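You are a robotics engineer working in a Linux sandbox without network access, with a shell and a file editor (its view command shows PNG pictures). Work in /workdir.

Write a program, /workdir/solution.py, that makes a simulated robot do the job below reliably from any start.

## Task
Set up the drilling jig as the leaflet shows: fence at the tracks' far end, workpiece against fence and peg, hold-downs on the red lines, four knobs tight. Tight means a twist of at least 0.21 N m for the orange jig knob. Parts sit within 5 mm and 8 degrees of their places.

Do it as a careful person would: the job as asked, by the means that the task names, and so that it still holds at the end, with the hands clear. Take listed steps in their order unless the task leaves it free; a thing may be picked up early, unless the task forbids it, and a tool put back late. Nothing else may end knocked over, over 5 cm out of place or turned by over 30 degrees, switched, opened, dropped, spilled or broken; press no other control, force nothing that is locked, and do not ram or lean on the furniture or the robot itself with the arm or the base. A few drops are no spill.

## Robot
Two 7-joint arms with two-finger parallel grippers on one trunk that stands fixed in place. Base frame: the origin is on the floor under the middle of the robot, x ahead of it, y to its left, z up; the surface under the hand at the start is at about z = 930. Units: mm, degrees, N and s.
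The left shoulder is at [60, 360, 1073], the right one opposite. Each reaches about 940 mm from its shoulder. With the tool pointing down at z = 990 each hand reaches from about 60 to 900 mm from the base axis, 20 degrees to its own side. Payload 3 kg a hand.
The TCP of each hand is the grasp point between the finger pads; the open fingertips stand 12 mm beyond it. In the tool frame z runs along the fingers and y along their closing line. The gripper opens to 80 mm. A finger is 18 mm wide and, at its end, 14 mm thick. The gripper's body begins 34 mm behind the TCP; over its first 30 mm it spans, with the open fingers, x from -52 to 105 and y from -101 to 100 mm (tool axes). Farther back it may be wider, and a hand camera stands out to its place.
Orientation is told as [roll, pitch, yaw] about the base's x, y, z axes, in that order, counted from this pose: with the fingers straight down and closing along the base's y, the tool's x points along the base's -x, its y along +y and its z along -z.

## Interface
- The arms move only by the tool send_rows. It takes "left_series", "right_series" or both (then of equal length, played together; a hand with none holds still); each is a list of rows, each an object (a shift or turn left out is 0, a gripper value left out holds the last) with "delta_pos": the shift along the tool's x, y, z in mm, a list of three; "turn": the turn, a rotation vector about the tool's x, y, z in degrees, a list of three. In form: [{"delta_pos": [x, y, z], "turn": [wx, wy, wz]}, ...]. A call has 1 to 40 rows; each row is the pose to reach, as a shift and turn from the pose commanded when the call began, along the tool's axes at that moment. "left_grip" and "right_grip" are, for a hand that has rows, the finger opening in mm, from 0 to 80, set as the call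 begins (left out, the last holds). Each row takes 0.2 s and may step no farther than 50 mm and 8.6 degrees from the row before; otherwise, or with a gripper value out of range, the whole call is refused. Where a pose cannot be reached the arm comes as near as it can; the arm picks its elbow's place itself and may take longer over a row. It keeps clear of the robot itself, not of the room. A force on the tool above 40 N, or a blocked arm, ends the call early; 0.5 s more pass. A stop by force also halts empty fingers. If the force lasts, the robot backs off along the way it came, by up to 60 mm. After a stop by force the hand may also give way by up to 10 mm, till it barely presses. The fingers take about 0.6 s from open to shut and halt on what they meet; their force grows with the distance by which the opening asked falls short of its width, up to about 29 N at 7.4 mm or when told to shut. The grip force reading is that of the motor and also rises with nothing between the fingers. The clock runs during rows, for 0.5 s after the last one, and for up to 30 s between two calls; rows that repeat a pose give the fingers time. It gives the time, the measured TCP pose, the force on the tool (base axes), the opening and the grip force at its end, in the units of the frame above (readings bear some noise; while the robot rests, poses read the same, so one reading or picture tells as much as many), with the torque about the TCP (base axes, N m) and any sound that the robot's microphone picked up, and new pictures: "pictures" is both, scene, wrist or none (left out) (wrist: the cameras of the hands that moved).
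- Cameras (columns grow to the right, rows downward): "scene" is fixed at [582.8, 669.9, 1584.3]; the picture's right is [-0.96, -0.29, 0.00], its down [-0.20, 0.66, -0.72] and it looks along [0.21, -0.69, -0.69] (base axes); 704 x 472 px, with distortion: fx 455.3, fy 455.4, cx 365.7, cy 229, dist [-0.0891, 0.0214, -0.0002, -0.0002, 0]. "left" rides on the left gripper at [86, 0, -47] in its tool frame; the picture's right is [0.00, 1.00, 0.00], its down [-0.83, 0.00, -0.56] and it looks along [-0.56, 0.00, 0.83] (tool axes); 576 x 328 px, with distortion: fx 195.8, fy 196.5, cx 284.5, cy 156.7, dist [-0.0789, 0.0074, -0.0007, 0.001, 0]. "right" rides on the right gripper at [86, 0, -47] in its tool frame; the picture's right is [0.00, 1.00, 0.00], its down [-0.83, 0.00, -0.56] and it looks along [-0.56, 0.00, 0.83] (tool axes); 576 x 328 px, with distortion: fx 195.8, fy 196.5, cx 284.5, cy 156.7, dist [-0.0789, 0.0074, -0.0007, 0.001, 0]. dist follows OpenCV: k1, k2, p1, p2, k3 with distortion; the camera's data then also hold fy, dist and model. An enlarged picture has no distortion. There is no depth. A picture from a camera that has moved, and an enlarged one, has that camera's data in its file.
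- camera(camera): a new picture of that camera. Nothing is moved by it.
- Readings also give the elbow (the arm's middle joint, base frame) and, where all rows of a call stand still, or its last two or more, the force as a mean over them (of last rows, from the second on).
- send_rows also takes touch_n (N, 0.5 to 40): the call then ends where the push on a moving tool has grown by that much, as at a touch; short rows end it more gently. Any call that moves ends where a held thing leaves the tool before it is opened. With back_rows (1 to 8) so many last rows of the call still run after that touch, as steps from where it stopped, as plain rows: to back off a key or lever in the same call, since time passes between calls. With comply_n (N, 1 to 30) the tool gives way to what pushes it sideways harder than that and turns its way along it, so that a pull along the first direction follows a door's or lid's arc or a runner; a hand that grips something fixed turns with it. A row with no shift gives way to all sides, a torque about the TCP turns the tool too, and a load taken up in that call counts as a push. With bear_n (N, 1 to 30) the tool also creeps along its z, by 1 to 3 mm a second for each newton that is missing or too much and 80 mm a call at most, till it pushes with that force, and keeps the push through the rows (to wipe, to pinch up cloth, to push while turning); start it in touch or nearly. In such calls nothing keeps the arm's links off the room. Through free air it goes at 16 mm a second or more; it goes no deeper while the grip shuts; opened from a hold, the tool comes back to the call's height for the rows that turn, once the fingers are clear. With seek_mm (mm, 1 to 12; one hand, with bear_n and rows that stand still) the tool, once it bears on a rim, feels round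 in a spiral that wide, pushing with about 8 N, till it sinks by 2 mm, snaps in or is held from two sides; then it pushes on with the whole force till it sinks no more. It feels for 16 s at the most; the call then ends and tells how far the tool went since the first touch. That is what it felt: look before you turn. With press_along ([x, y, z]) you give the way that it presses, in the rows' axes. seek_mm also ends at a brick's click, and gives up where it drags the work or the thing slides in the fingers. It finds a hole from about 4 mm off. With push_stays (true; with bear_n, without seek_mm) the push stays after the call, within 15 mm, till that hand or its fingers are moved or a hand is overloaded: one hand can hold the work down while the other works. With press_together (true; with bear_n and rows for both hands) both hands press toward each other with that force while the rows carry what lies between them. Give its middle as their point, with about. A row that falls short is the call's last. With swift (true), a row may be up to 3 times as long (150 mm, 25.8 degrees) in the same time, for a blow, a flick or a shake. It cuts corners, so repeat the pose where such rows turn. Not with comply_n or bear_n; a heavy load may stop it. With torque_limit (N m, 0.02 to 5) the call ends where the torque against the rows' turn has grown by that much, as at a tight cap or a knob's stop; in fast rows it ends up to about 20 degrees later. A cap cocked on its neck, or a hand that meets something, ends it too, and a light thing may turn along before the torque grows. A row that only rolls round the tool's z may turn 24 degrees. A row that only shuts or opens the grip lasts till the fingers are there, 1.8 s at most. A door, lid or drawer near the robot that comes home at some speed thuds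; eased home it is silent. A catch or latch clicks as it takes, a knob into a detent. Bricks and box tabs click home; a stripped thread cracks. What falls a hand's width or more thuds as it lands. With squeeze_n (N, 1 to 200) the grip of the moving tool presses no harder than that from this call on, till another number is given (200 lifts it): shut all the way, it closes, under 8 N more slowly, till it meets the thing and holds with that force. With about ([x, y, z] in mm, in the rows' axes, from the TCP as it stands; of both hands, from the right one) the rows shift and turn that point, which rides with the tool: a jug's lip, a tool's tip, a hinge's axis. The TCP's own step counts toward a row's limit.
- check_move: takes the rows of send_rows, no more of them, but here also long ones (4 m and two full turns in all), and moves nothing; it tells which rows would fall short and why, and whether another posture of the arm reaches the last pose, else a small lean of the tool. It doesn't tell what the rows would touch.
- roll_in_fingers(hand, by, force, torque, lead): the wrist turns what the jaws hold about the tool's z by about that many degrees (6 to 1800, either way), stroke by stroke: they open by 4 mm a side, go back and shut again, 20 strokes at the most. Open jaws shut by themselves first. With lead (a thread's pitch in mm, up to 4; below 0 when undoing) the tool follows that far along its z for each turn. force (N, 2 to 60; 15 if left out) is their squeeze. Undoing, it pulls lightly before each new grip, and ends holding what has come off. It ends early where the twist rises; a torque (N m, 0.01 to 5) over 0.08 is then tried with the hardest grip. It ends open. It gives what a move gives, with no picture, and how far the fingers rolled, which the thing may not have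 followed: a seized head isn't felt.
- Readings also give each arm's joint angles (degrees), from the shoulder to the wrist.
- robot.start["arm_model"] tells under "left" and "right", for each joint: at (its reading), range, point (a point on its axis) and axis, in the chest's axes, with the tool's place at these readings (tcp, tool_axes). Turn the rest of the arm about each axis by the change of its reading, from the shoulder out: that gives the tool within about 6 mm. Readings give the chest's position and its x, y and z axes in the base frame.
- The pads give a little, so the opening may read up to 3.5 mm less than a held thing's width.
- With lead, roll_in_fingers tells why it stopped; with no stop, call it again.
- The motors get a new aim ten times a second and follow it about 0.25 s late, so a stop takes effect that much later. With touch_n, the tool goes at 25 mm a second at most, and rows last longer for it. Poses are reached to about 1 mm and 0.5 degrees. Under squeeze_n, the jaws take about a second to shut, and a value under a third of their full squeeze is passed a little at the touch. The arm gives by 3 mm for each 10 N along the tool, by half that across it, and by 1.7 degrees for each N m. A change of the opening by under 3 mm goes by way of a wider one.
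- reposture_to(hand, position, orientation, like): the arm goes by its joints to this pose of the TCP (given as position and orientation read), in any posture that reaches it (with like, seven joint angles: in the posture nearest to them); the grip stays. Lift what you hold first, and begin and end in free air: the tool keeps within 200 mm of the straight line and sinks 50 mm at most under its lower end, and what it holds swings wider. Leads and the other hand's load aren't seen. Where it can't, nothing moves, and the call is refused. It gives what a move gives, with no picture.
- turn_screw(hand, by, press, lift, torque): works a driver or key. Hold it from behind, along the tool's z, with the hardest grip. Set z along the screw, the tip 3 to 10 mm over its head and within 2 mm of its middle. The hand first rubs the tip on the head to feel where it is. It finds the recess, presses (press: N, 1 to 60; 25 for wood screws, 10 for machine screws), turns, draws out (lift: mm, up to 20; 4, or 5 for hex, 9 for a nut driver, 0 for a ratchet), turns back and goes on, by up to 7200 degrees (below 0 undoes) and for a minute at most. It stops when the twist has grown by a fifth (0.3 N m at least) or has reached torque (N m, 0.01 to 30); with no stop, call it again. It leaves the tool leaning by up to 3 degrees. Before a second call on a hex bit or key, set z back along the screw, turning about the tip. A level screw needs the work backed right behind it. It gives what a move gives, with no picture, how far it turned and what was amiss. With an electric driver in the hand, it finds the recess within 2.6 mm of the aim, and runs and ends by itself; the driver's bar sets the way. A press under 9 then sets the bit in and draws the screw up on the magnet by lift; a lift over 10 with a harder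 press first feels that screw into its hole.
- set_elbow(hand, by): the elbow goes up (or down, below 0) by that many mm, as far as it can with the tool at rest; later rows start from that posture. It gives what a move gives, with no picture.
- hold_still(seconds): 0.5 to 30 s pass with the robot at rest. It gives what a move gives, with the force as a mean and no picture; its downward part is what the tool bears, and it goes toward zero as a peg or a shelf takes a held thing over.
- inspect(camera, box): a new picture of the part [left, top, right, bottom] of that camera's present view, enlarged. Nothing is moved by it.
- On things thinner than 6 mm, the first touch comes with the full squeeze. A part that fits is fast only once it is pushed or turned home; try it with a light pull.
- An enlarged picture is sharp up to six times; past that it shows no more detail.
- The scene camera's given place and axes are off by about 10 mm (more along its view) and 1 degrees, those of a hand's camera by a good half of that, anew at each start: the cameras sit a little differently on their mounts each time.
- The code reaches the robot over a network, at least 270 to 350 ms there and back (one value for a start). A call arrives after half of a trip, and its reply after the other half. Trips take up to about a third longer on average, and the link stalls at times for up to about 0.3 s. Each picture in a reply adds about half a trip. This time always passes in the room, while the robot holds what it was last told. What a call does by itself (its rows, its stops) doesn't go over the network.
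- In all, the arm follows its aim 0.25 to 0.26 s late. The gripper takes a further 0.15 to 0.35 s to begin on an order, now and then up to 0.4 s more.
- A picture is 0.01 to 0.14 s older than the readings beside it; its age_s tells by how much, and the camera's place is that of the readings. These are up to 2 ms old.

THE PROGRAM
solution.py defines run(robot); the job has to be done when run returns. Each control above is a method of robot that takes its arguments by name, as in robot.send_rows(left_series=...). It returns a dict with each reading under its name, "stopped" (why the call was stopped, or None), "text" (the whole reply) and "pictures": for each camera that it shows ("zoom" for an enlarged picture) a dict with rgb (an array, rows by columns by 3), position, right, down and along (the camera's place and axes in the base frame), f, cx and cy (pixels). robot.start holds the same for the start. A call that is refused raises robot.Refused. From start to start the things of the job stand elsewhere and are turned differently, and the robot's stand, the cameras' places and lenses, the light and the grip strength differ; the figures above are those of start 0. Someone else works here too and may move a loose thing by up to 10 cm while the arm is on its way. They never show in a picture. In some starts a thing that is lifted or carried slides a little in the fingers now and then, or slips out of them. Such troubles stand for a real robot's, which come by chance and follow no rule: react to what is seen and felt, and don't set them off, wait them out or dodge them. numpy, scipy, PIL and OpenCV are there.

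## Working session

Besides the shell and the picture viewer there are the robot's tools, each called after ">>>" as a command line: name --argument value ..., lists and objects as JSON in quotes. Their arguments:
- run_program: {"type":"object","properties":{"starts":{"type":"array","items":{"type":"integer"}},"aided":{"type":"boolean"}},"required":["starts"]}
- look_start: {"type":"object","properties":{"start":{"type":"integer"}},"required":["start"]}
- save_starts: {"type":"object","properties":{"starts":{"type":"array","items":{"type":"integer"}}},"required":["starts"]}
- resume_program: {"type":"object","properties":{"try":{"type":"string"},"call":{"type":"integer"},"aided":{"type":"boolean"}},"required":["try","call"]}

Start 0 reads:
clock: 0.0
left_position: [487.0, 197.4, 1249.6]
left_orientation: [0.0, 0.0, 0.0]
left_force: [-0.2, -0.1, -0.5]
left_moment: [0.02, 0.01, 0.05]
left_finger_gap: 80.1
left_grip_force: 0.1
left_joint angles: [9.9, -18.4, 9.0, 111.8, 2.8, 86.4, 18.3]
left_elbow: [33.4, 352.0, 1397.6]
right_position: [559.9, -270.1, 1244.2]
right_orientation: [0.0, 0.0, 0.0]
right_force: [-0.3, 0.0, -0.4]
right_moment: [0.04, -0.01, -0.02]
right_finger_gap: 79.9
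right_grip_force: 0.0
right_joint angles: [5.7, -9.3, 4.1, 103.6, 0.7, 85.7, 9.7]
right_elbow: [90.9, -353.6, 1398.8]
chest position: [-0.0, -0.1, 1072.9]
chest axes: [[1.0, 0.0, 0.0], [0.0, 1.0, 0.0], [0.0, 0.0, 1.0]]
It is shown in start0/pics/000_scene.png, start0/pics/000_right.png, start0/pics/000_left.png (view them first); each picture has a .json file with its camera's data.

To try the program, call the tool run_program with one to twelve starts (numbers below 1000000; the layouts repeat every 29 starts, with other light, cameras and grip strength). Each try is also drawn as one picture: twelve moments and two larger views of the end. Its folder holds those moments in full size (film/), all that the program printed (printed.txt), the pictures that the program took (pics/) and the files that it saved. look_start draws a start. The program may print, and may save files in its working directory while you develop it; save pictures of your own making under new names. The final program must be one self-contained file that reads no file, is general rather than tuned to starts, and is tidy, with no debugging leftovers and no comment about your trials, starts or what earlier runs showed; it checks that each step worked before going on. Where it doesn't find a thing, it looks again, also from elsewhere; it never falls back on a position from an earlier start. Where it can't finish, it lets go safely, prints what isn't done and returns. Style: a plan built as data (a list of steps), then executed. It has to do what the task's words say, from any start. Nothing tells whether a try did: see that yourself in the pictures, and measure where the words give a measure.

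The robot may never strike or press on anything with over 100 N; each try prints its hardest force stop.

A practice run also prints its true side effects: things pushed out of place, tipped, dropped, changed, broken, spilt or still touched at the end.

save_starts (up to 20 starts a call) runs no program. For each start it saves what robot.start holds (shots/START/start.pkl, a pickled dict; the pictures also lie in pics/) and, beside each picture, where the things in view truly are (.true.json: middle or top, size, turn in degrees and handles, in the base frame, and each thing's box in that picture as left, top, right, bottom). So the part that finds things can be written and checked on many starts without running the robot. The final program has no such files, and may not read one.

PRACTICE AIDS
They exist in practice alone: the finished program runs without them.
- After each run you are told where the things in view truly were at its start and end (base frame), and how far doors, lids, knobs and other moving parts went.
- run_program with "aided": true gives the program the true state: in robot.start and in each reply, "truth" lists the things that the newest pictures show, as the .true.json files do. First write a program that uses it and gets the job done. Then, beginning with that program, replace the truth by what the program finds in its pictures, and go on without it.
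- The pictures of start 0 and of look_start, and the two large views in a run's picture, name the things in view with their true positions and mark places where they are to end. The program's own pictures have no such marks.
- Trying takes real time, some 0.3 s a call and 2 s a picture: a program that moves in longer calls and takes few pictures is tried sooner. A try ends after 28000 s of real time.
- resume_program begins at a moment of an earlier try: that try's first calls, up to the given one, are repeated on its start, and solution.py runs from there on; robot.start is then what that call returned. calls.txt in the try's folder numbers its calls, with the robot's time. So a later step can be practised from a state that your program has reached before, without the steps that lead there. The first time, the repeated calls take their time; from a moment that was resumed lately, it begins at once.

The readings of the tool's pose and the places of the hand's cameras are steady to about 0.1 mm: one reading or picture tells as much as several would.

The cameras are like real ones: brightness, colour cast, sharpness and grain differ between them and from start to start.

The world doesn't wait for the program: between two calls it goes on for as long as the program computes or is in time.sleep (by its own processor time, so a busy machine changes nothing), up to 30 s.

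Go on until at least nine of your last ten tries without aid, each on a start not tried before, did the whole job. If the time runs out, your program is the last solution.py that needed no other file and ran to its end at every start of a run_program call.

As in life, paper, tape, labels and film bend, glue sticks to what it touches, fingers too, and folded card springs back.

```bash
cd /workdir; ls -laR . | head -50; for f in start0/pics/*.json; do echo $f; cat $f; echo; done; nproc; free -g; python3 -c "import cv2, scipy, numpy; print(cv2.__version__, scipy.__version__, numpy.__version__)"
```

```text
.:
total 16
drwxr-xr-x  4 agent agent 4096 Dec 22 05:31 .
drwxr-xr-x 22 root  root  4096 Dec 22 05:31 ..
drwxr-xr-x  2 agent agent 4096 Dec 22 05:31 pics
drwxr-xr-x  3 agent agent 4096 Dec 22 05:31 start0

./pics:
total 8
drwxr-xr-x 2 agent agent 4096 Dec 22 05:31 .
drwxr-xr-x 4 agent agent 4096 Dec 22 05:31 ..

./start0:
total 12
drwxr-xr-x 3 agent agent 4096 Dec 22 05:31 .
drwxr-xr-x 4 agent agent 4096 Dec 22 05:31 ..
drwxr-xr-x 2 agent agent 4096 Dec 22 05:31 pics

./start0/pics:
total 992
drwxr-xr-x 2 agent agent   4096 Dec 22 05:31 .
drwxr-xr-x 3 agent agent   4096 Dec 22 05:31 ..
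-rw-r--r-- 1 agent agent    273 Jan  1  1970 000_left.json
-rw-r--r-- 1 agent agent 264363 Jan  1  1970 000_left.png
-rw-r--r-- 1 agent agent    272 Jan  1  1970 000_right.json
-rw-r--r-- 1 agent agent 254598 Jan  1  1970 000_right.png
-rw-r--r-- 1 agent agent    277 Jan  1  1970 000_scene.json
-rw-r--r-- 1 agent agent 467283 Jan  1  1970 000_scene.png
start0/pics/000_left.json
{"position": [401.3, 197.0, 1296.9], "right": [0.0006, 1.0, -0.0003], "down": [0.8268, -0.0004, 0.5625], "along": [0.5625, -0.0005, -0.8268], "f": 195.8, "cx": 284.5, "cy": 156.7, "fy": 196.5, "dist": [-0.0789, 0.0074, -0.0007, 0.001, 0], "model": "radial", "age_s": 0.037}
start0/pics/000_right.json
{"position": [475.1, -269.8, 1291.5], "right": [0.0006, 1.0, -0.0001], "down": [0.8265, -0.0003, 0.563], "along": [0.563, -0.0005, -0.8265], "f": 195.8, "cx": 284.5, "cy": 156.7, "fy": 196.5, "dist": [-0.0789, 0.0074, -0.0007, 0.001, 0], "model": "radial", "age_s": 0.045}
start0/pics/000_scene.json
{"position": [582.8, 669.9, 1584.3], "right": [-0.9582, -0.2861, 0.0], "down": [-0.1972, 0.6604, -0.7245], "along": [0.2073, -0.6942, -0.6892], "f": 455.3, "cx": 365.7, "cy": 229.0, "fy": 455.4, "dist": [-0.0891, 0.0214, -0.0002, -0.0002, 0], "model": "radial", "age_s": 0.102}
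2
               total        used        free      shared  buff/cache   available
Mem:               3           0           3           0           0           3
Swap:              0           0           0
4.12.0 1.16.1 2.3.5
```

View /workdir/start0/pics/000_scene.png

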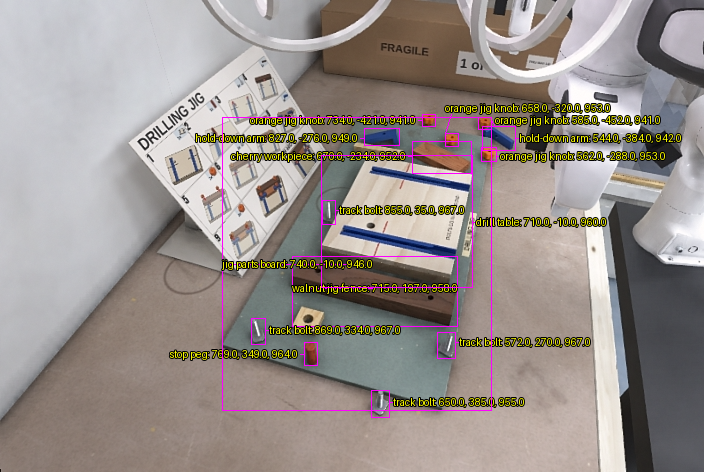

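View /workdir/start0/pics/000_right.png

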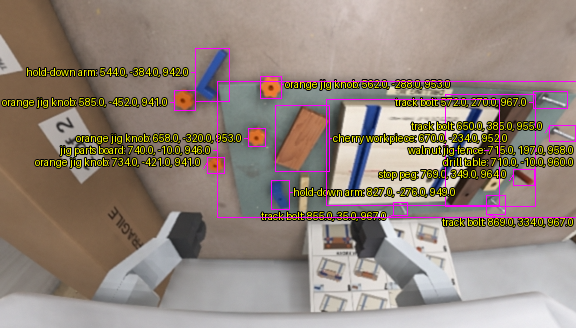

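View /workdir/start0/pics/000_left.png

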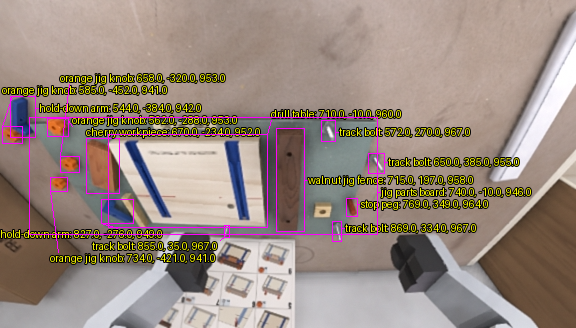

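>>> save_starts --starts '[0,1,2,3,4,5,6,7,8,9,10,11,12,13,14,15,16,17,18,19]'

```text
shots/0: start.pkl, pics/000_scene.true.json, pics/000_right.true.json, pics/000_left.true.json
shots/1: start.pkl, pics/000_scene.true.json, pics/000_right.true.json, pics/000_left.true.json
shots/2: start.pkl, pics/000_scene.true.json, pics/000_right.true.json, pics/000_left.true.json
shots/3: start.pkl, pics/000_scene.true.json, pics/000_right.true.json, pics/000_left.true.json
shots/4: start.pkl, pics/000_scene.true.json, pics/000_right.true.json, pics/000_left.true.json
shots/5: start.pkl, pics/000_scene.true.json, pics/000_right.true.json, pics/000_left.true.json
shots/6: start.pkl, pics/000_scene.true.json, pics/000_right.true.json, pics/000_left.true.json
shots/7: start.pkl, pics/000_scene.true.json, pics/000_right.true.json, pics/000_left.true.json
shots/8: start.pkl, pics/000_scene.true.json, pics/000_right.true.json, pics/000_left.true.json
shots/9: start.pkl, pics/000_scene.true.json, pics/000_right.true.json, pics/000_left.true.json
shots/10: start.pkl, pics/000_scene.true.json, pics/000_right.true.json, pics/000_left.true.json
shots/11: start.pkl, pics/000_scene.true.json, pics/000_right.true.json, pics/000_left.true.json
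shots/12: start.pkl, pics/000_scene.true.json, pics/000_right.true.json, pics/000_left.true.json
shots/13: start.pkl, pics/000_scene.true.json, pics/000_right.true.json, pics/000_left.true.json
shots/14: start.pkl, pics/000_scene.true.json, pics/000_right.true.json, pics/000_left.true.json
shots/15: start.pkl, pics/000_scene.true.json, pics/000_right.true.json, pics/000_left.true.json
shots/16: start.pkl, pics/000_scene.true.json, pics/000_right.true.json, pics/000_left.true.json
shots/17: start.pkl, pics/000_scene.true.json, pics/000_right.true.json, pics/000_left.true.json
shots/18: start.pkl, pics/000_scene.true.json, pics/000_right.true.json, pics/000_left.true.json
shots/19: start.pkl, pics/000_scene.true.json, pics/000_right.true.json, pics/000_left.true.json
```

```bash
cd /workdir; ls -R shots | head -30; cat shots/0/pics/*scene.true.json; python3 -c "
import pickle
d=pickle.load(open('shots/0/start.pkl','rb'))
for k,v in d.items():
    if k=='pictures':
        for c,p in v.items(): print(c,{a:(b if a!='rgb' else b.shape) for a,b in p.items()})
    else: print(k,v)
"
```

```text
shots:
0
1
10
11
12
13
14
15
16
17
18
19
2
3
4
5
6
7
8
9

shots/0:
pics
start.pkl

shots/0/pics:
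000_left.json
000_left.png
000_left.true.json
{"time_s": 0.0, "things": [{"name": "stop peg", "centre": [769.0, 349.0, 964.0], "size": [16.0, 16.0, 45.0], "yaw": 142.0, "tilt": 0, "foot_top_z": [942.0, 987.0], "box": [304, 342, 317, 365]}, {"name": "walnut jig fence", "centre": [715.0, 197.0, 958.0], "size": [280.0, 50.0, 32.0], "yaw": 0.0, "tilt": 0, "foot_top_z": [942.0, 974.0], "box": [292, 256, 457, 326]}, {"name": "cherry workpiece", "centre": [670.0, -234.0, 952.0], "size": [130.0, 56.0, 20.0], "yaw": -24.0, "tilt": 0, "foot_top_z": [942.0, 962.0], "box": [412, 141, 471, 173]}, {"name": "hold-down arm", "centre": [544.0, -384.0, 942.0], "size": [82.0, 24.0, 32.0], "yaw": -41.0, "tilt": 90, "foot_top_z": [930.0, 954.0], "box": [482, 126, 515, 150]}, {"name": "hold-down arm", "centre": [827.0, -276.0, 949.0], "size": [82.0, 24.0, 32.0], "yaw": -166.0, "tilt": 16, "foot_top_z": [923.0, 976.0], "box": [364, 128, 399, 145]}, {"name": "track bolt", "centre": [650.0, 385.0, 955.0], "size": [19.0, 24.0, 49.0], "yaw": -16.0, "tilt": 0, "foot_top_z": [930.0, 979.0], "box": [371, 390, 389, 417]}, {"name": "track bolt", "centre": [869.0, 334.0, 967.0], "size": [19.0, 24.0, 49.0], "yaw": 39.0, "tilt": 0, "foot_top_z": [942.0, 991.0], "box": [251, 318, 265, 344]}, {"name": "track bolt", "centre": [572.0, 270.0, 967.0], "size": [19.0, 24.0, 49.0], "yaw": -109.0, "tilt": 0, "foot_top_z": [942.0, 991.0], "box": [437, 332, 455, 358]}, {"name": "track bolt", "centre": [855.0, 35.0, 967.0], "size": [19.0, 24.0, 49.0], "yaw": -89.0, "tilt": 0, "foot_top_z": [942.0, 991.0], "box": [322, 200, 335, 224]}, {"name": "orange jig knob", "centre": [562.0, -288.0, 953.0], "size": [30.0, 35.0, 22.0], "yaw": 174.0, "tilt": 0, "foot_top_z": [942.0, 964.0], "box": [481, 147, 496, 161]}, {"name": "orange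 jig knob", "centre": [585.0, -452.0, 941.0], "size": [30.0, 35.0, 22.0], "yaw": 25.0, "tilt": 0, "foot_top_z": [930.0, 952.0], "box": [478, 117, 491, 129]}, {"name": "orange jig knob", "centre": [658.0, -320.0, 953.0], "size": [30.0, 35.0, 22.0], "yaw": -105.0, "tilt": 0, "foot_top_z": [942.0, 964.0], "box": [445, 133, 458, 146]}, {"name": "orange jig knob", "centre": [734.0, -421.0, 941.0], "size": [30.0, 35.0, 22.0], "yaw": 99.0, "tilt": 0, "foot_top_z": [930.0, 952.0], "box": [422, 114, 435, 126]}, {"name": "drill table", "centre": [710.0, -10.0, 960.0], "size": [300.0, 240.0, 36.0], "yaw": -90.0, "tilt": 0, "foot_top_z": [942.0, 978.0], "box": [321, 155, 472, 287]}, {"name": "jig parts board", "centre": [740.0, -10.0, 946.0], "size": [750.0, 360.0, 32.0], "yaw": -90.0, "tilt": 0, "foot_top_z": [930.0, 962.0], "box": [222, 117, 491, 410]}]}stopped None
text clock: 0.0
left_position: [487.0, 197.4, 1249.6]
left_orientation: [0.0, 0.0, 0.0]
left_force: [-0.2, -0.1, -0.5]
left_moment: [0.02, 0.01, 0.05]
left_finger_gap: 80.1
left_grip_force: 0.1
left_joint angles: [9.9, -18.4, 9.0, 111.8, 2.8, 86.4, 18.3]
left_elbow: [33.4, 352.0, 1397.6]
right_position: [559.9, -270.1, 1244.2]
right_orientation: [0.0, 0.0, 0.0]
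right_force: [-0.3, 0.0, -0.4]
right_moment: [0.04, -0.01, -0.02]
right_finger_gap: 79.9
right_grip_force: 0.0
right_joint angles: [5.7, -9.3, 4.1, 103.6, 0.7, 85.7, 9.7]
right_elbow: [90.9, -353.6, 1398.8]
chest position: [-0.0, -0.1, 1072.9]
chest axes: [[1.0, 0.0, 0.0], [0.0, 1.0, 0.0], [0.0, 0.0, 1.0]]
clock 0.0
left_position [487.0, 197.4, 1249.6]
left_orientation [0.0, 0.0, 0.0]
left_force [-0.2, -0.1, -0.5]
left_moment [0.02, 0.01, 0.05]
left_finger_gap 80.1
left_grip_force 0.1
left_joint angles [9.9, -18.4, 9.0, 111.8, 2.8, 86.4, 18.3]
left_elbow [33.4, 352.0, 1397.6]
right_position [559.9, -270.1, 1244.2]
right_orientation [0.0, 0.0, 0.0]
right_force [-0.3, 0.0, -0.4]
right_moment [0.04, -0.01, -0.02]
right_finger_gap 79.9
right_grip_force 0.0
right_joint angles [5.7, -9.3, 4.1, 103.6, 0.7, 85.7, 9.7]
right_elbow [90.9, -353.6, 1398.8]
chest position [-0.0, -0.1, 1072.9]
chest axes [[1.0, 0.0, 0.0], [0.0, 1.0, 0.0], [0.0, 0.0, 1.0]]
scene {'position': array([ 582.8,  669.9, 1584.3]), 'right': array([-0.9582, -0.2861,  0.    ]), 'down': array([-0.1972,  0.6604, -0.7245]), 'along': array([ 0.2073, -0.6942, -0.6892]), 'f': 455.3, 'cx': 365.7, 'cy': 229.0, 'fy': 455.4, 'dist': array([-0.0891,  0.0214, -0.0002, -0.0002,  0.    ]), 'model': 'radial', 'age_s': 0.102, 'rgb': (472, 704, 3)}
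right {'position': array([ 475.1, -269.8, 1291.5]), 'right': array([ 6.e-04,  1.e+00, -1.e-04]), 'down': array([ 8.265e-01, -3.000e-04,  5.630e-01]), 'along': array([ 5.630e-01, -5.000e-04, -8.265e-01]), 'f': 195.8, 'cx': 284.5, 'cy': 156.7, 'fy': 196.5, 'dist': array([-0.0789,  0.0074, -0.0007,  0.001 ,  0.    ]), 'model': 'radial', 'age_s': 0.045, 'rgb': (328, 576, 3)}
left {'position': array([ 401.3,  197. , 1296.9]), 'right': array([ 6.e-04,  1.e+00, -3.e-04]), 'down': array([ 8.268e-01, -4.000e-04,  5.625e-01]), 'along': array([ 5.625e-01, -5.000e-04, -8.268e-01]), 'f': 195.8, 'cx': 284.5, 'cy': 156.7, 'fy': 196.5, 'dist': array([-0.0789,  0.0074, -0.0007,  0.001 ,  0.    ]), 'model': 'radial', 'age_s': 0.037, 'rgb': (328, 576, 3)}
arm_model {'left': {'at': [9.94, -18.39, 9.02, 111.81, 2.84, 86.36, 18.32], 'range': [[-164.0, 164.0], [-99.0, 99.0], [-164.0, 164.0], [6.0, 174.0], [-164.0, 164.0], [-33.0, 179.0], [-209.0, 119.0]], 'point': [[60.0, 360.0, 0.0], [60.0, 360.0, 0.0], [-38.2, 377.2, 299.9], [35.7, 351.1, 325.6], [403.2, 225.1, 383.5], [403.2, 225.1, 383.5], [486.8, 197.4, 276.5]], 'axis': [[0.0, 0.0, -1.0], [0.1725, 0.985, 0.0], [0.3107, -0.0544, -0.9489], [0.317, 0.9471, 0.0495], [-0.9474, 0.3137, 0.0634], [0.3144, 0.9493, 0.0], [-0.0001, 0.0001, 1.0]], 'slides': [False, False, False, False, False, False, False], 'tcp': [486.8, 197.4, 176.5], 'tool_axes': [[-1.0, 0.0, -0.0001], [0.0, 1.0, -0.0001], [0.0001, -0.0001, -1.0]]}, 'right': {'at': [5.68, -9.26, 4.1, 103.58, 0.66, 85.66, 9.68], 'range': [[-164.0, 164.0], [-99.0, 99.0], [-164.0, 164.0], [6.0, 174.0], [-164.0, 164.0], [-33.0, 179.0], [-209.0, 119.0]], 'point': [[60.0, -360.0, 0.0], [60.0, -360.0, 0.0], [9.4, -365.0, 311.9], [89.6, -351.1, 325.1], [473.1, -284.8, 378.3], [473.1, -284.8, 378.3], [559.8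, -270.0, 271.3]], 'axis': [[0.0, 0.0, 1.0], [-0.099, 0.9951, 0.0], [-0.1601, -0.0159, 0.987], [-0.1689, 0.9856, -0.0115], [0.9829, 0.1676, -0.0757], [-0.1681, 0.9858, 0.0001], [-0.0001, 0.0001, -1.0]], 'slides': [False, False, False, False, False, False, False], 'tcp': [559.8, -270.0, 171.3], 'tool_axes': [[-1.0, 0.0, 0.0001], [0.0, 1.0, 0.0001], [-0.0001, 0.0001, -1.0]]}}
```

```bash
cd /workdir; python3 -c "
import pickle, numpy as np
from PIL import Image
ims=[pickle.load(open(f'shots/{i}/start.pkl','rb'))['pictures']['scene']['rgb'] for i in range(20)]
for k in range(0,20,6):
    s=ims[k:k+6]
    while len(s)<6: s.append(s[0]*0)
    Image.fromarray(np.vstack([np.hstack(s[i:i+2]) for i in (0,2,4)])).save(f'pics/m{k}.png')
"
python3 - <<'E'
import json
for i in range(20):
    th={}
    for c in ('scene','left','right'):
        for t in json.load(open(f'/workdir/shots/{i}/pics/000_{c}.true.json'))['things']:
            th[(t['name'],tuple(t['centre']))]=t
    print('---',i)
    if i<4:
      for t in sorted(th.values(),key=lambda t:t['name']): print(t['name'],t['centre'],t['size'],t['yaw'],t['tilt'],t['foot_top_z'])
    else:
      print([(t['name'][:8],t['centre'],t['yaw']) for t in th.values() if t['name'] in('drill table','walnut jig fence','cherry workpiece')], [t['tilt'] for t in th.values() if t['tilt']], len(th))
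E
```

```text
--- 0
cherry workpiece [670.0, -234.0, 952.0] [130.0, 56.0, 20.0] -24.0 0 [942.0, 962.0]
drill table [710.0, -10.0, 960.0] [300.0, 240.0, 36.0] -90.0 0 [942.0, 978.0]
hold-down arm [544.0, -384.0, 942.0] [82.0, 24.0, 32.0] -41.0 90 [930.0, 954.0]
hold-down arm [827.0, -276.0, 949.0] [82.0, 24.0, 32.0] -166.0 16 [923.0, 976.0]
jig parts board [740.0, -10.0, 946.0] [750.0, 360.0, 32.0] -90.0 0 [930.0, 962.0]
orange jig knob [562.0, -288.0, 953.0] [30.0, 35.0, 22.0] 174.0 0 [942.0, 964.0]
orange jig knob [585.0, -452.0, 941.0] [30.0, 35.0, 22.0] 25.0 0 [930.0, 952.0]
orange jig knob [658.0, -320.0, 953.0] [30.0, 35.0, 22.0] -105.0 0 [942.0, 964.0]
orange jig knob [734.0, -421.0, 941.0] [30.0, 35.0, 22.0] 99.0 0 [930.0, 952.0]
stop peg [769.0, 349.0, 964.0] [16.0, 16.0, 45.0] 142.0 0 [942.0, 987.0]
track bolt [650.0, 385.0, 955.0] [19.0, 24.0, 49.0] -16.0 0 [930.0, 979.0]
track bolt [869.0, 334.0, 967.0] [19.0, 24.0, 49.0] 39.0 0 [942.0, 991.0]
track bolt [572.0, 270.0, 967.0] [19.0, 24.0, 49.0] -109.0 0 [942.0, 991.0]
track bolt [855.0, 35.0, 967.0] [19.0, 24.0, 49.0] -89.0 0 [942.0, 991.0]
walnut jig fence [715.0, 197.0, 958.0] [280.0, 50.0, 32.0] 0.0 0 [942.0, 974.0]
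--- 1
cherry workpiece [655.0, -269.0, 952.0] [130.0, 56.0, 20.0] 0.0 0 [942.0, 962.0]
drill table [710.0, -60.0, 960.0] [300.0, 240.0, 36.0] -90.0 0 [942.0, 978.0]
hold-down arm [666.0, -488.0, 937.0] [82.0, 24.0, 32.0] 39.0 16 [911.0, 964.0]
hold-down arm [791.0, -325.0, 949.0] [82.0, 24.0, 32.0] -126.0 16 [923.0, 976.0]
jig parts board [740.0, -60.0, 946.0] [750.0, 360.0, 32.0] -90.0 0 [930.0, 962.0]
orange jig knob [507.0, -296.0, 941.0] [30.0, 35.0, 22.0] -170.0 180 [930.0, 952.0]
orange jig knob [540.0, -426.0, 941.0] [30.0, 35.0, 22.0] 168.0 0 [930.0, 952.0]
orange jig knob [622.0, -374.0, 953.0] [30.0, 35.0, 22.0] -111.0 0 [942.0, 964.0]
orange jig knob [690.0, -410.0, 953.0] [30.0, 35.0, 22.0] -180.0 0 [942.0, 964.0]
stop peg [900.0, 240.0, 964.0] [16.0, 16.0, 45.0] 117.0 0 [942.0, 987.0]
track bolt [530.0, 123.0, 955.0] [19.0, 24.0, 49.0] -22.0 0 [930.0, 979.0]
track bolt [592.0, 357.0, 955.0] [19.0, 24.0, 49.0] 155.0 0 [930.0, 979.0]
track bolt [681.0, 358.0, 937.0] [19.0, 24.0, 49.0] 89.0 98 [924.0, 950.0]
track bolt [522.0, 235.0, 955.0] [19.0, 24.0, 49.0] -10.0 0 [930.0, 979.0]
walnut jig fence [715.0, 147.0, 958.0] [280.0, 50.0, 32.0] 0.0 0 [942.0, 974.0]
--- 2
cherry workpiece [655.0, -269.0, 952.0] [130.0, 56.0, 20.0] 0.0 0 [942.0, 962.0]
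drill table [710.0, -60.0, 960.0] [300.0, 240.0, 36.0] -90.0 0 [942.0, 978.0]
hold-down arm [534.0, -337.0, 943.0] [82.0, 24.0, 32.0] 166.0 6 [922.0, 963.0]
hold-down arm [840.0, -376.0, 949.0] [82.0, 24.0, 32.0] 92.0 16 [923.0, 976.0]
jig parts board [740.0, -60.0, 946.0] [750.0, 360.0, 32.0] -90.0 0 [930.0, 962.0]
orange jig knob [615.0, -345.0, 953.0] [30.0, 35.0, 22.0] -180.0 0 [942.0, 964.0]
orange jig knob [550.0, -452.0, 941.0] [30.0, 35.0, 22.0] -124.0 0 [930.0, 952.0]
orange jig knob [754.0, -385.0, 953.0] [30.0, 35.0, 22.0] -144.0 0 [942.0, 964.0]
orange jig knob [683.0, -505.0, 941.0] [30.0, 35.0, 22.0] -80.0 0 [930.0, 952.0]
stop peg [850.0, 257.0, 964.0] [16.0, 16.0, 45.0] -126.0 0 [942.0, 987.0]
track bolt [842.0, 218.0, 967.0] [19.0, 24.0, 49.0] 16.0 0 [942.0, 991.0]
track bolt [556.0, 330.0, 955.0] [19.0, 24.0, 49.0] 60.0 0 [930.0, 979.0]
track bolt [519.0, 91.0, 955.0] [19.0, 24.0, 49.0] -96.0 0 [930.0, 979.0]
track bolt [761.0, 307.0, 967.0] [19.0, 24.0, 49.0] -146.0 0 [942.0, 991.0]
walnut jig fence [760.0, 157.0, 958.0] [280.0, 50.0, 32.0] 179.0 0 [942.0, 974.0]
--- 3
cherry workpiece [655.0, -119.0, 952.0] [130.0, 56.0, 20.0] 0.0 0 [942.0, 962.0]
drill table [710.0, 90.0, 960.0] [300.0, 240.0, 36.0] -90.0 0 [942.0, 978.0]
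hold-down arm [610.0, -332.0, 937.0] [82.0, 24.0, 32.0] -124.0 16 [911.0, 964.0]
hold-down arm [835.0, -267.0, 949.0] [82.0, 24.0, 32.0] 142.0 16 [923.0, 976.0]
jig parts board [740.0, 90.0, 946.0] [750.0, 360.0, 32.0] -90.0 0 [930.0, 962.0]
long cardboard box [740.0, -630.0, 1030.0] [760.0, 180.0, 200.0] -178.0 0 [930.0, 1130.0]
orange jig knob [534.0, -200.0, 945.0] [30.0, 35.0, 22.0] -70.0 90 [922.0, 967.0]
orange jig knob [537.0, -311.0, 941.0] [30.0, 35.0, 22.0] 17.0 0 [930.0, 952.0]
orange jig knob [690.0, -195.0, 953.0] [30.0, 35.0, 22.0] -180.0 0 [942.0, 964.0]
orange jig knob [703.0, -332.0, 941.0] [30.0, 35.0, 22.0] -57.0 0 [930.0, 952.0]
stop peg [810.0, 436.0, 964.0] [16.0, 16.0, 45.0] 169.0 0 [942.0, 987.0]
track bolt [672.0, 346.0, 967.0] [19.0, 24.0, 49.0] 78.0 0 [942.0, 991.0]
track bolt [779.0, 493.0, 955.0] [19.0, 24.0, 49.0] -111.0 0 [930.0, 979.0]
track bolt [730.0, 512.0, 955.0] [19.0, 24.0, 49.0] -46.0 0 [930.0, 979.0]
track bolt [579.0, 398.0, 967.0] [19.0, 24.0, 49.0] -51.0 0 [942.0, 991.0]
walnut jig fence [715.0, 297.0, 958.0] [280.0, 50.0, 32.0] 0.0 0 [942.0, 974.0]
--- 4
[('walnut j', [715.0, 247.0, 958.0], 0.0), ('cherry w', [655.0, -169.0, 952.0], 0.0), ('drill ta', [710.0, 40.0, 960.0], -90.0)] [90, 16] 15
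--- 5
[('walnut j', [765.0, 197.0, 958.0], 0.0), ('cherry w', [705.0, -219.0, 952.0], 0.0), ('drill ta', [760.0, -10.0, 960.0], -90.0)] [16, 6, 180] 15
--- 6
[('walnut j', [715.0, 247.0, 958.0], 0.0), ('cherry w', [655.0, -169.0, 952.0], 0.0), ('drill ta', [710.0, 40.0, 960.0], -90.0)] [16, 16, 101] 15
--- 7
[('walnut j', [715.0, 247.0, 958.0], 0.0), ('cherry w', [655.0, -169.0, 952.0], 0.0), ('drill ta', [710.0, 40.0, 960.0], -90.0)] [16] 15
--- 8
[('walnut j', [725.0, 271.0, 958.0], 1.0), ('cherry w', [655.0, -169.0, 952.0], 0.0), ('drill ta', [710.0, 40.0, 960.0], -90.0)] [34, 180] 15
--- 9
[('walnut j', [735.0, 190.0, 958.0], 5.0), ('cherry w', [655.0, -219.0, 952.0], 0.0), ('drill ta', [710.0, -10.0, 960.0], -90.0)] [16] 15
--- 10
[('walnut j', [715.0, 247.0, 958.0], 0.0), ('cherry w', [655.0, -169.0, 952.0], 0.0), ('drill ta', [710.0, 40.0, 960.0], -90.0)] [90, 16, 98, 90] 16
--- 11
[('walnut j', [712.0, 338.0, 958.0], 163.0), ('cherry w', [655.0, -119.0, 952.0], 0.0), ('drill ta', [710.0, 90.0, 960.0], -90.0)] [6] 15
--- 12
[('walnut j', [715.0, 247.0, 958.0], 0.0), ('cherry w', [655.0, -169.0, 952.0], 0.0), ('drill ta', [710.0, 40.0, 960.0], -90.0)] [90] 15
--- 13
[('walnut j', [757.0, 230.0, 958.0], 1.0), ('cherry w', [655.0, -169.0, 952.0], 0.0), ('drill ta', [710.0, 40.0, 960.0], -90.0)] [16] 15
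--- 14
[('walnut j', [683.0, 250.0, 958.0], -6.0), ('cherry w', [655.0, -169.0, 952.0], 0.0), ('drill ta', [710.0, 40.0, 960.0], -90.0)] [6, 98, 90] 15
--- 15
[('walnut j', [715.0, 247.0, 958.0], 0.0), ('cherry w', [655.0, -169.0, 952.0], 0.0), ('drill ta', [710.0, 40.0, 960.0], -90.0)] [90, 16, 90] 15
--- 16
[('walnut j', [765.0, 297.0, 958.0], 0.0), ('cherry w', [705.0, -119.0, 952.0], 0.0), ('drill ta', [760.0, 90.0, 960.0], -90.0)] [16, 16, 101] 15
--- 17
[('walnut j', [715.0, 247.0, 958.0], 0.0), ('cherry w', [655.0, -169.0, 952.0], 0.0), ('drill ta', [710.0, 40.0, 960.0], -90.0)] [6, 16] 15
--- 18
[('walnut j', [675.0, 252.0, 958.0], -177.0), ('cherry w', [655.0, -169.0, 952.0], 0.0), ('drill ta', [710.0, 40.0, 960.0], -90.0)] [16, 16] 15
--- 19
[('walnut j', [715.0, 247.0, 958.0], 0.0), ('cherry w', [655.0, -169.0, 952.0], 0.0), ('drill ta', [710.0, 40.0, 960.0], -90.0)] [18, 16, 11] 15
```

View /workdir/pics/m0.png

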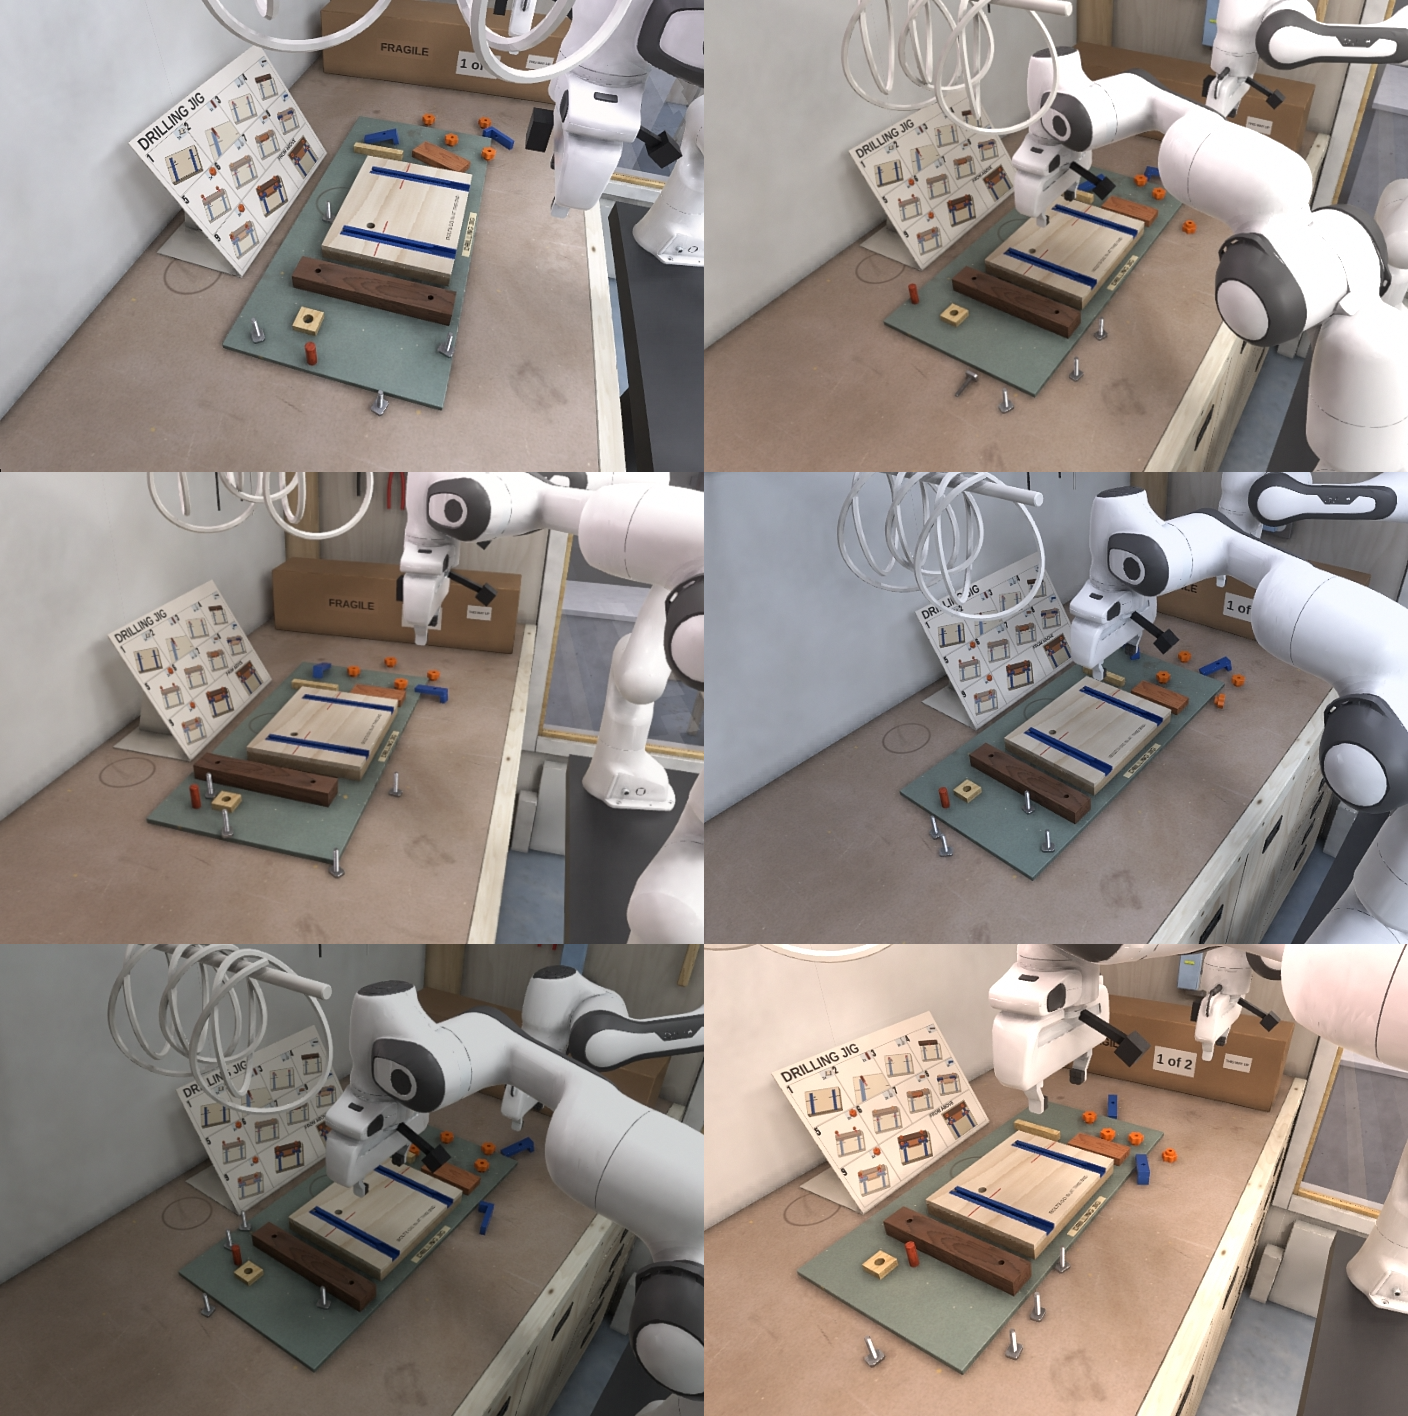

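>>> save_starts --starts '[20,21,22,23,24,25,26,27,28]'

```text
shots/20: start.pkl, pics/000_scene.true.json, pics/000_right.true.json, pics/000_left.true.json
shots/21: start.pkl, pics/000_scene.true.json, pics/000_right.true.json, pics/000_left.true.json
shots/22: start.pkl, pics/000_scene.true.json, pics/000_right.true.json, pics/000_left.true.json
shots/23: start.pkl, pics/000_scene.true.json, pics/000_right.true.json, pics/000_left.true.json
shots/24: start.pkl, pics/000_scene.true.json, pics/000_right.true.json, pics/000_left.true.json
shots/25: start.pkl, pics/000_scene.true.json, pics/000_right.true.json, pics/000_left.true.json
shots/26: start.pkl, pics/000_scene.true.json, pics/000_right.true.json, pics/000_left.true.json
shots/27: start.pkl, pics/000_scene.true.json, pics/000_right.true.json, pics/000_left.true.json
shots/28: start.pkl, pics/000_scene.true.json, pics/000_right.true.json, pics/000_left.true.json
```

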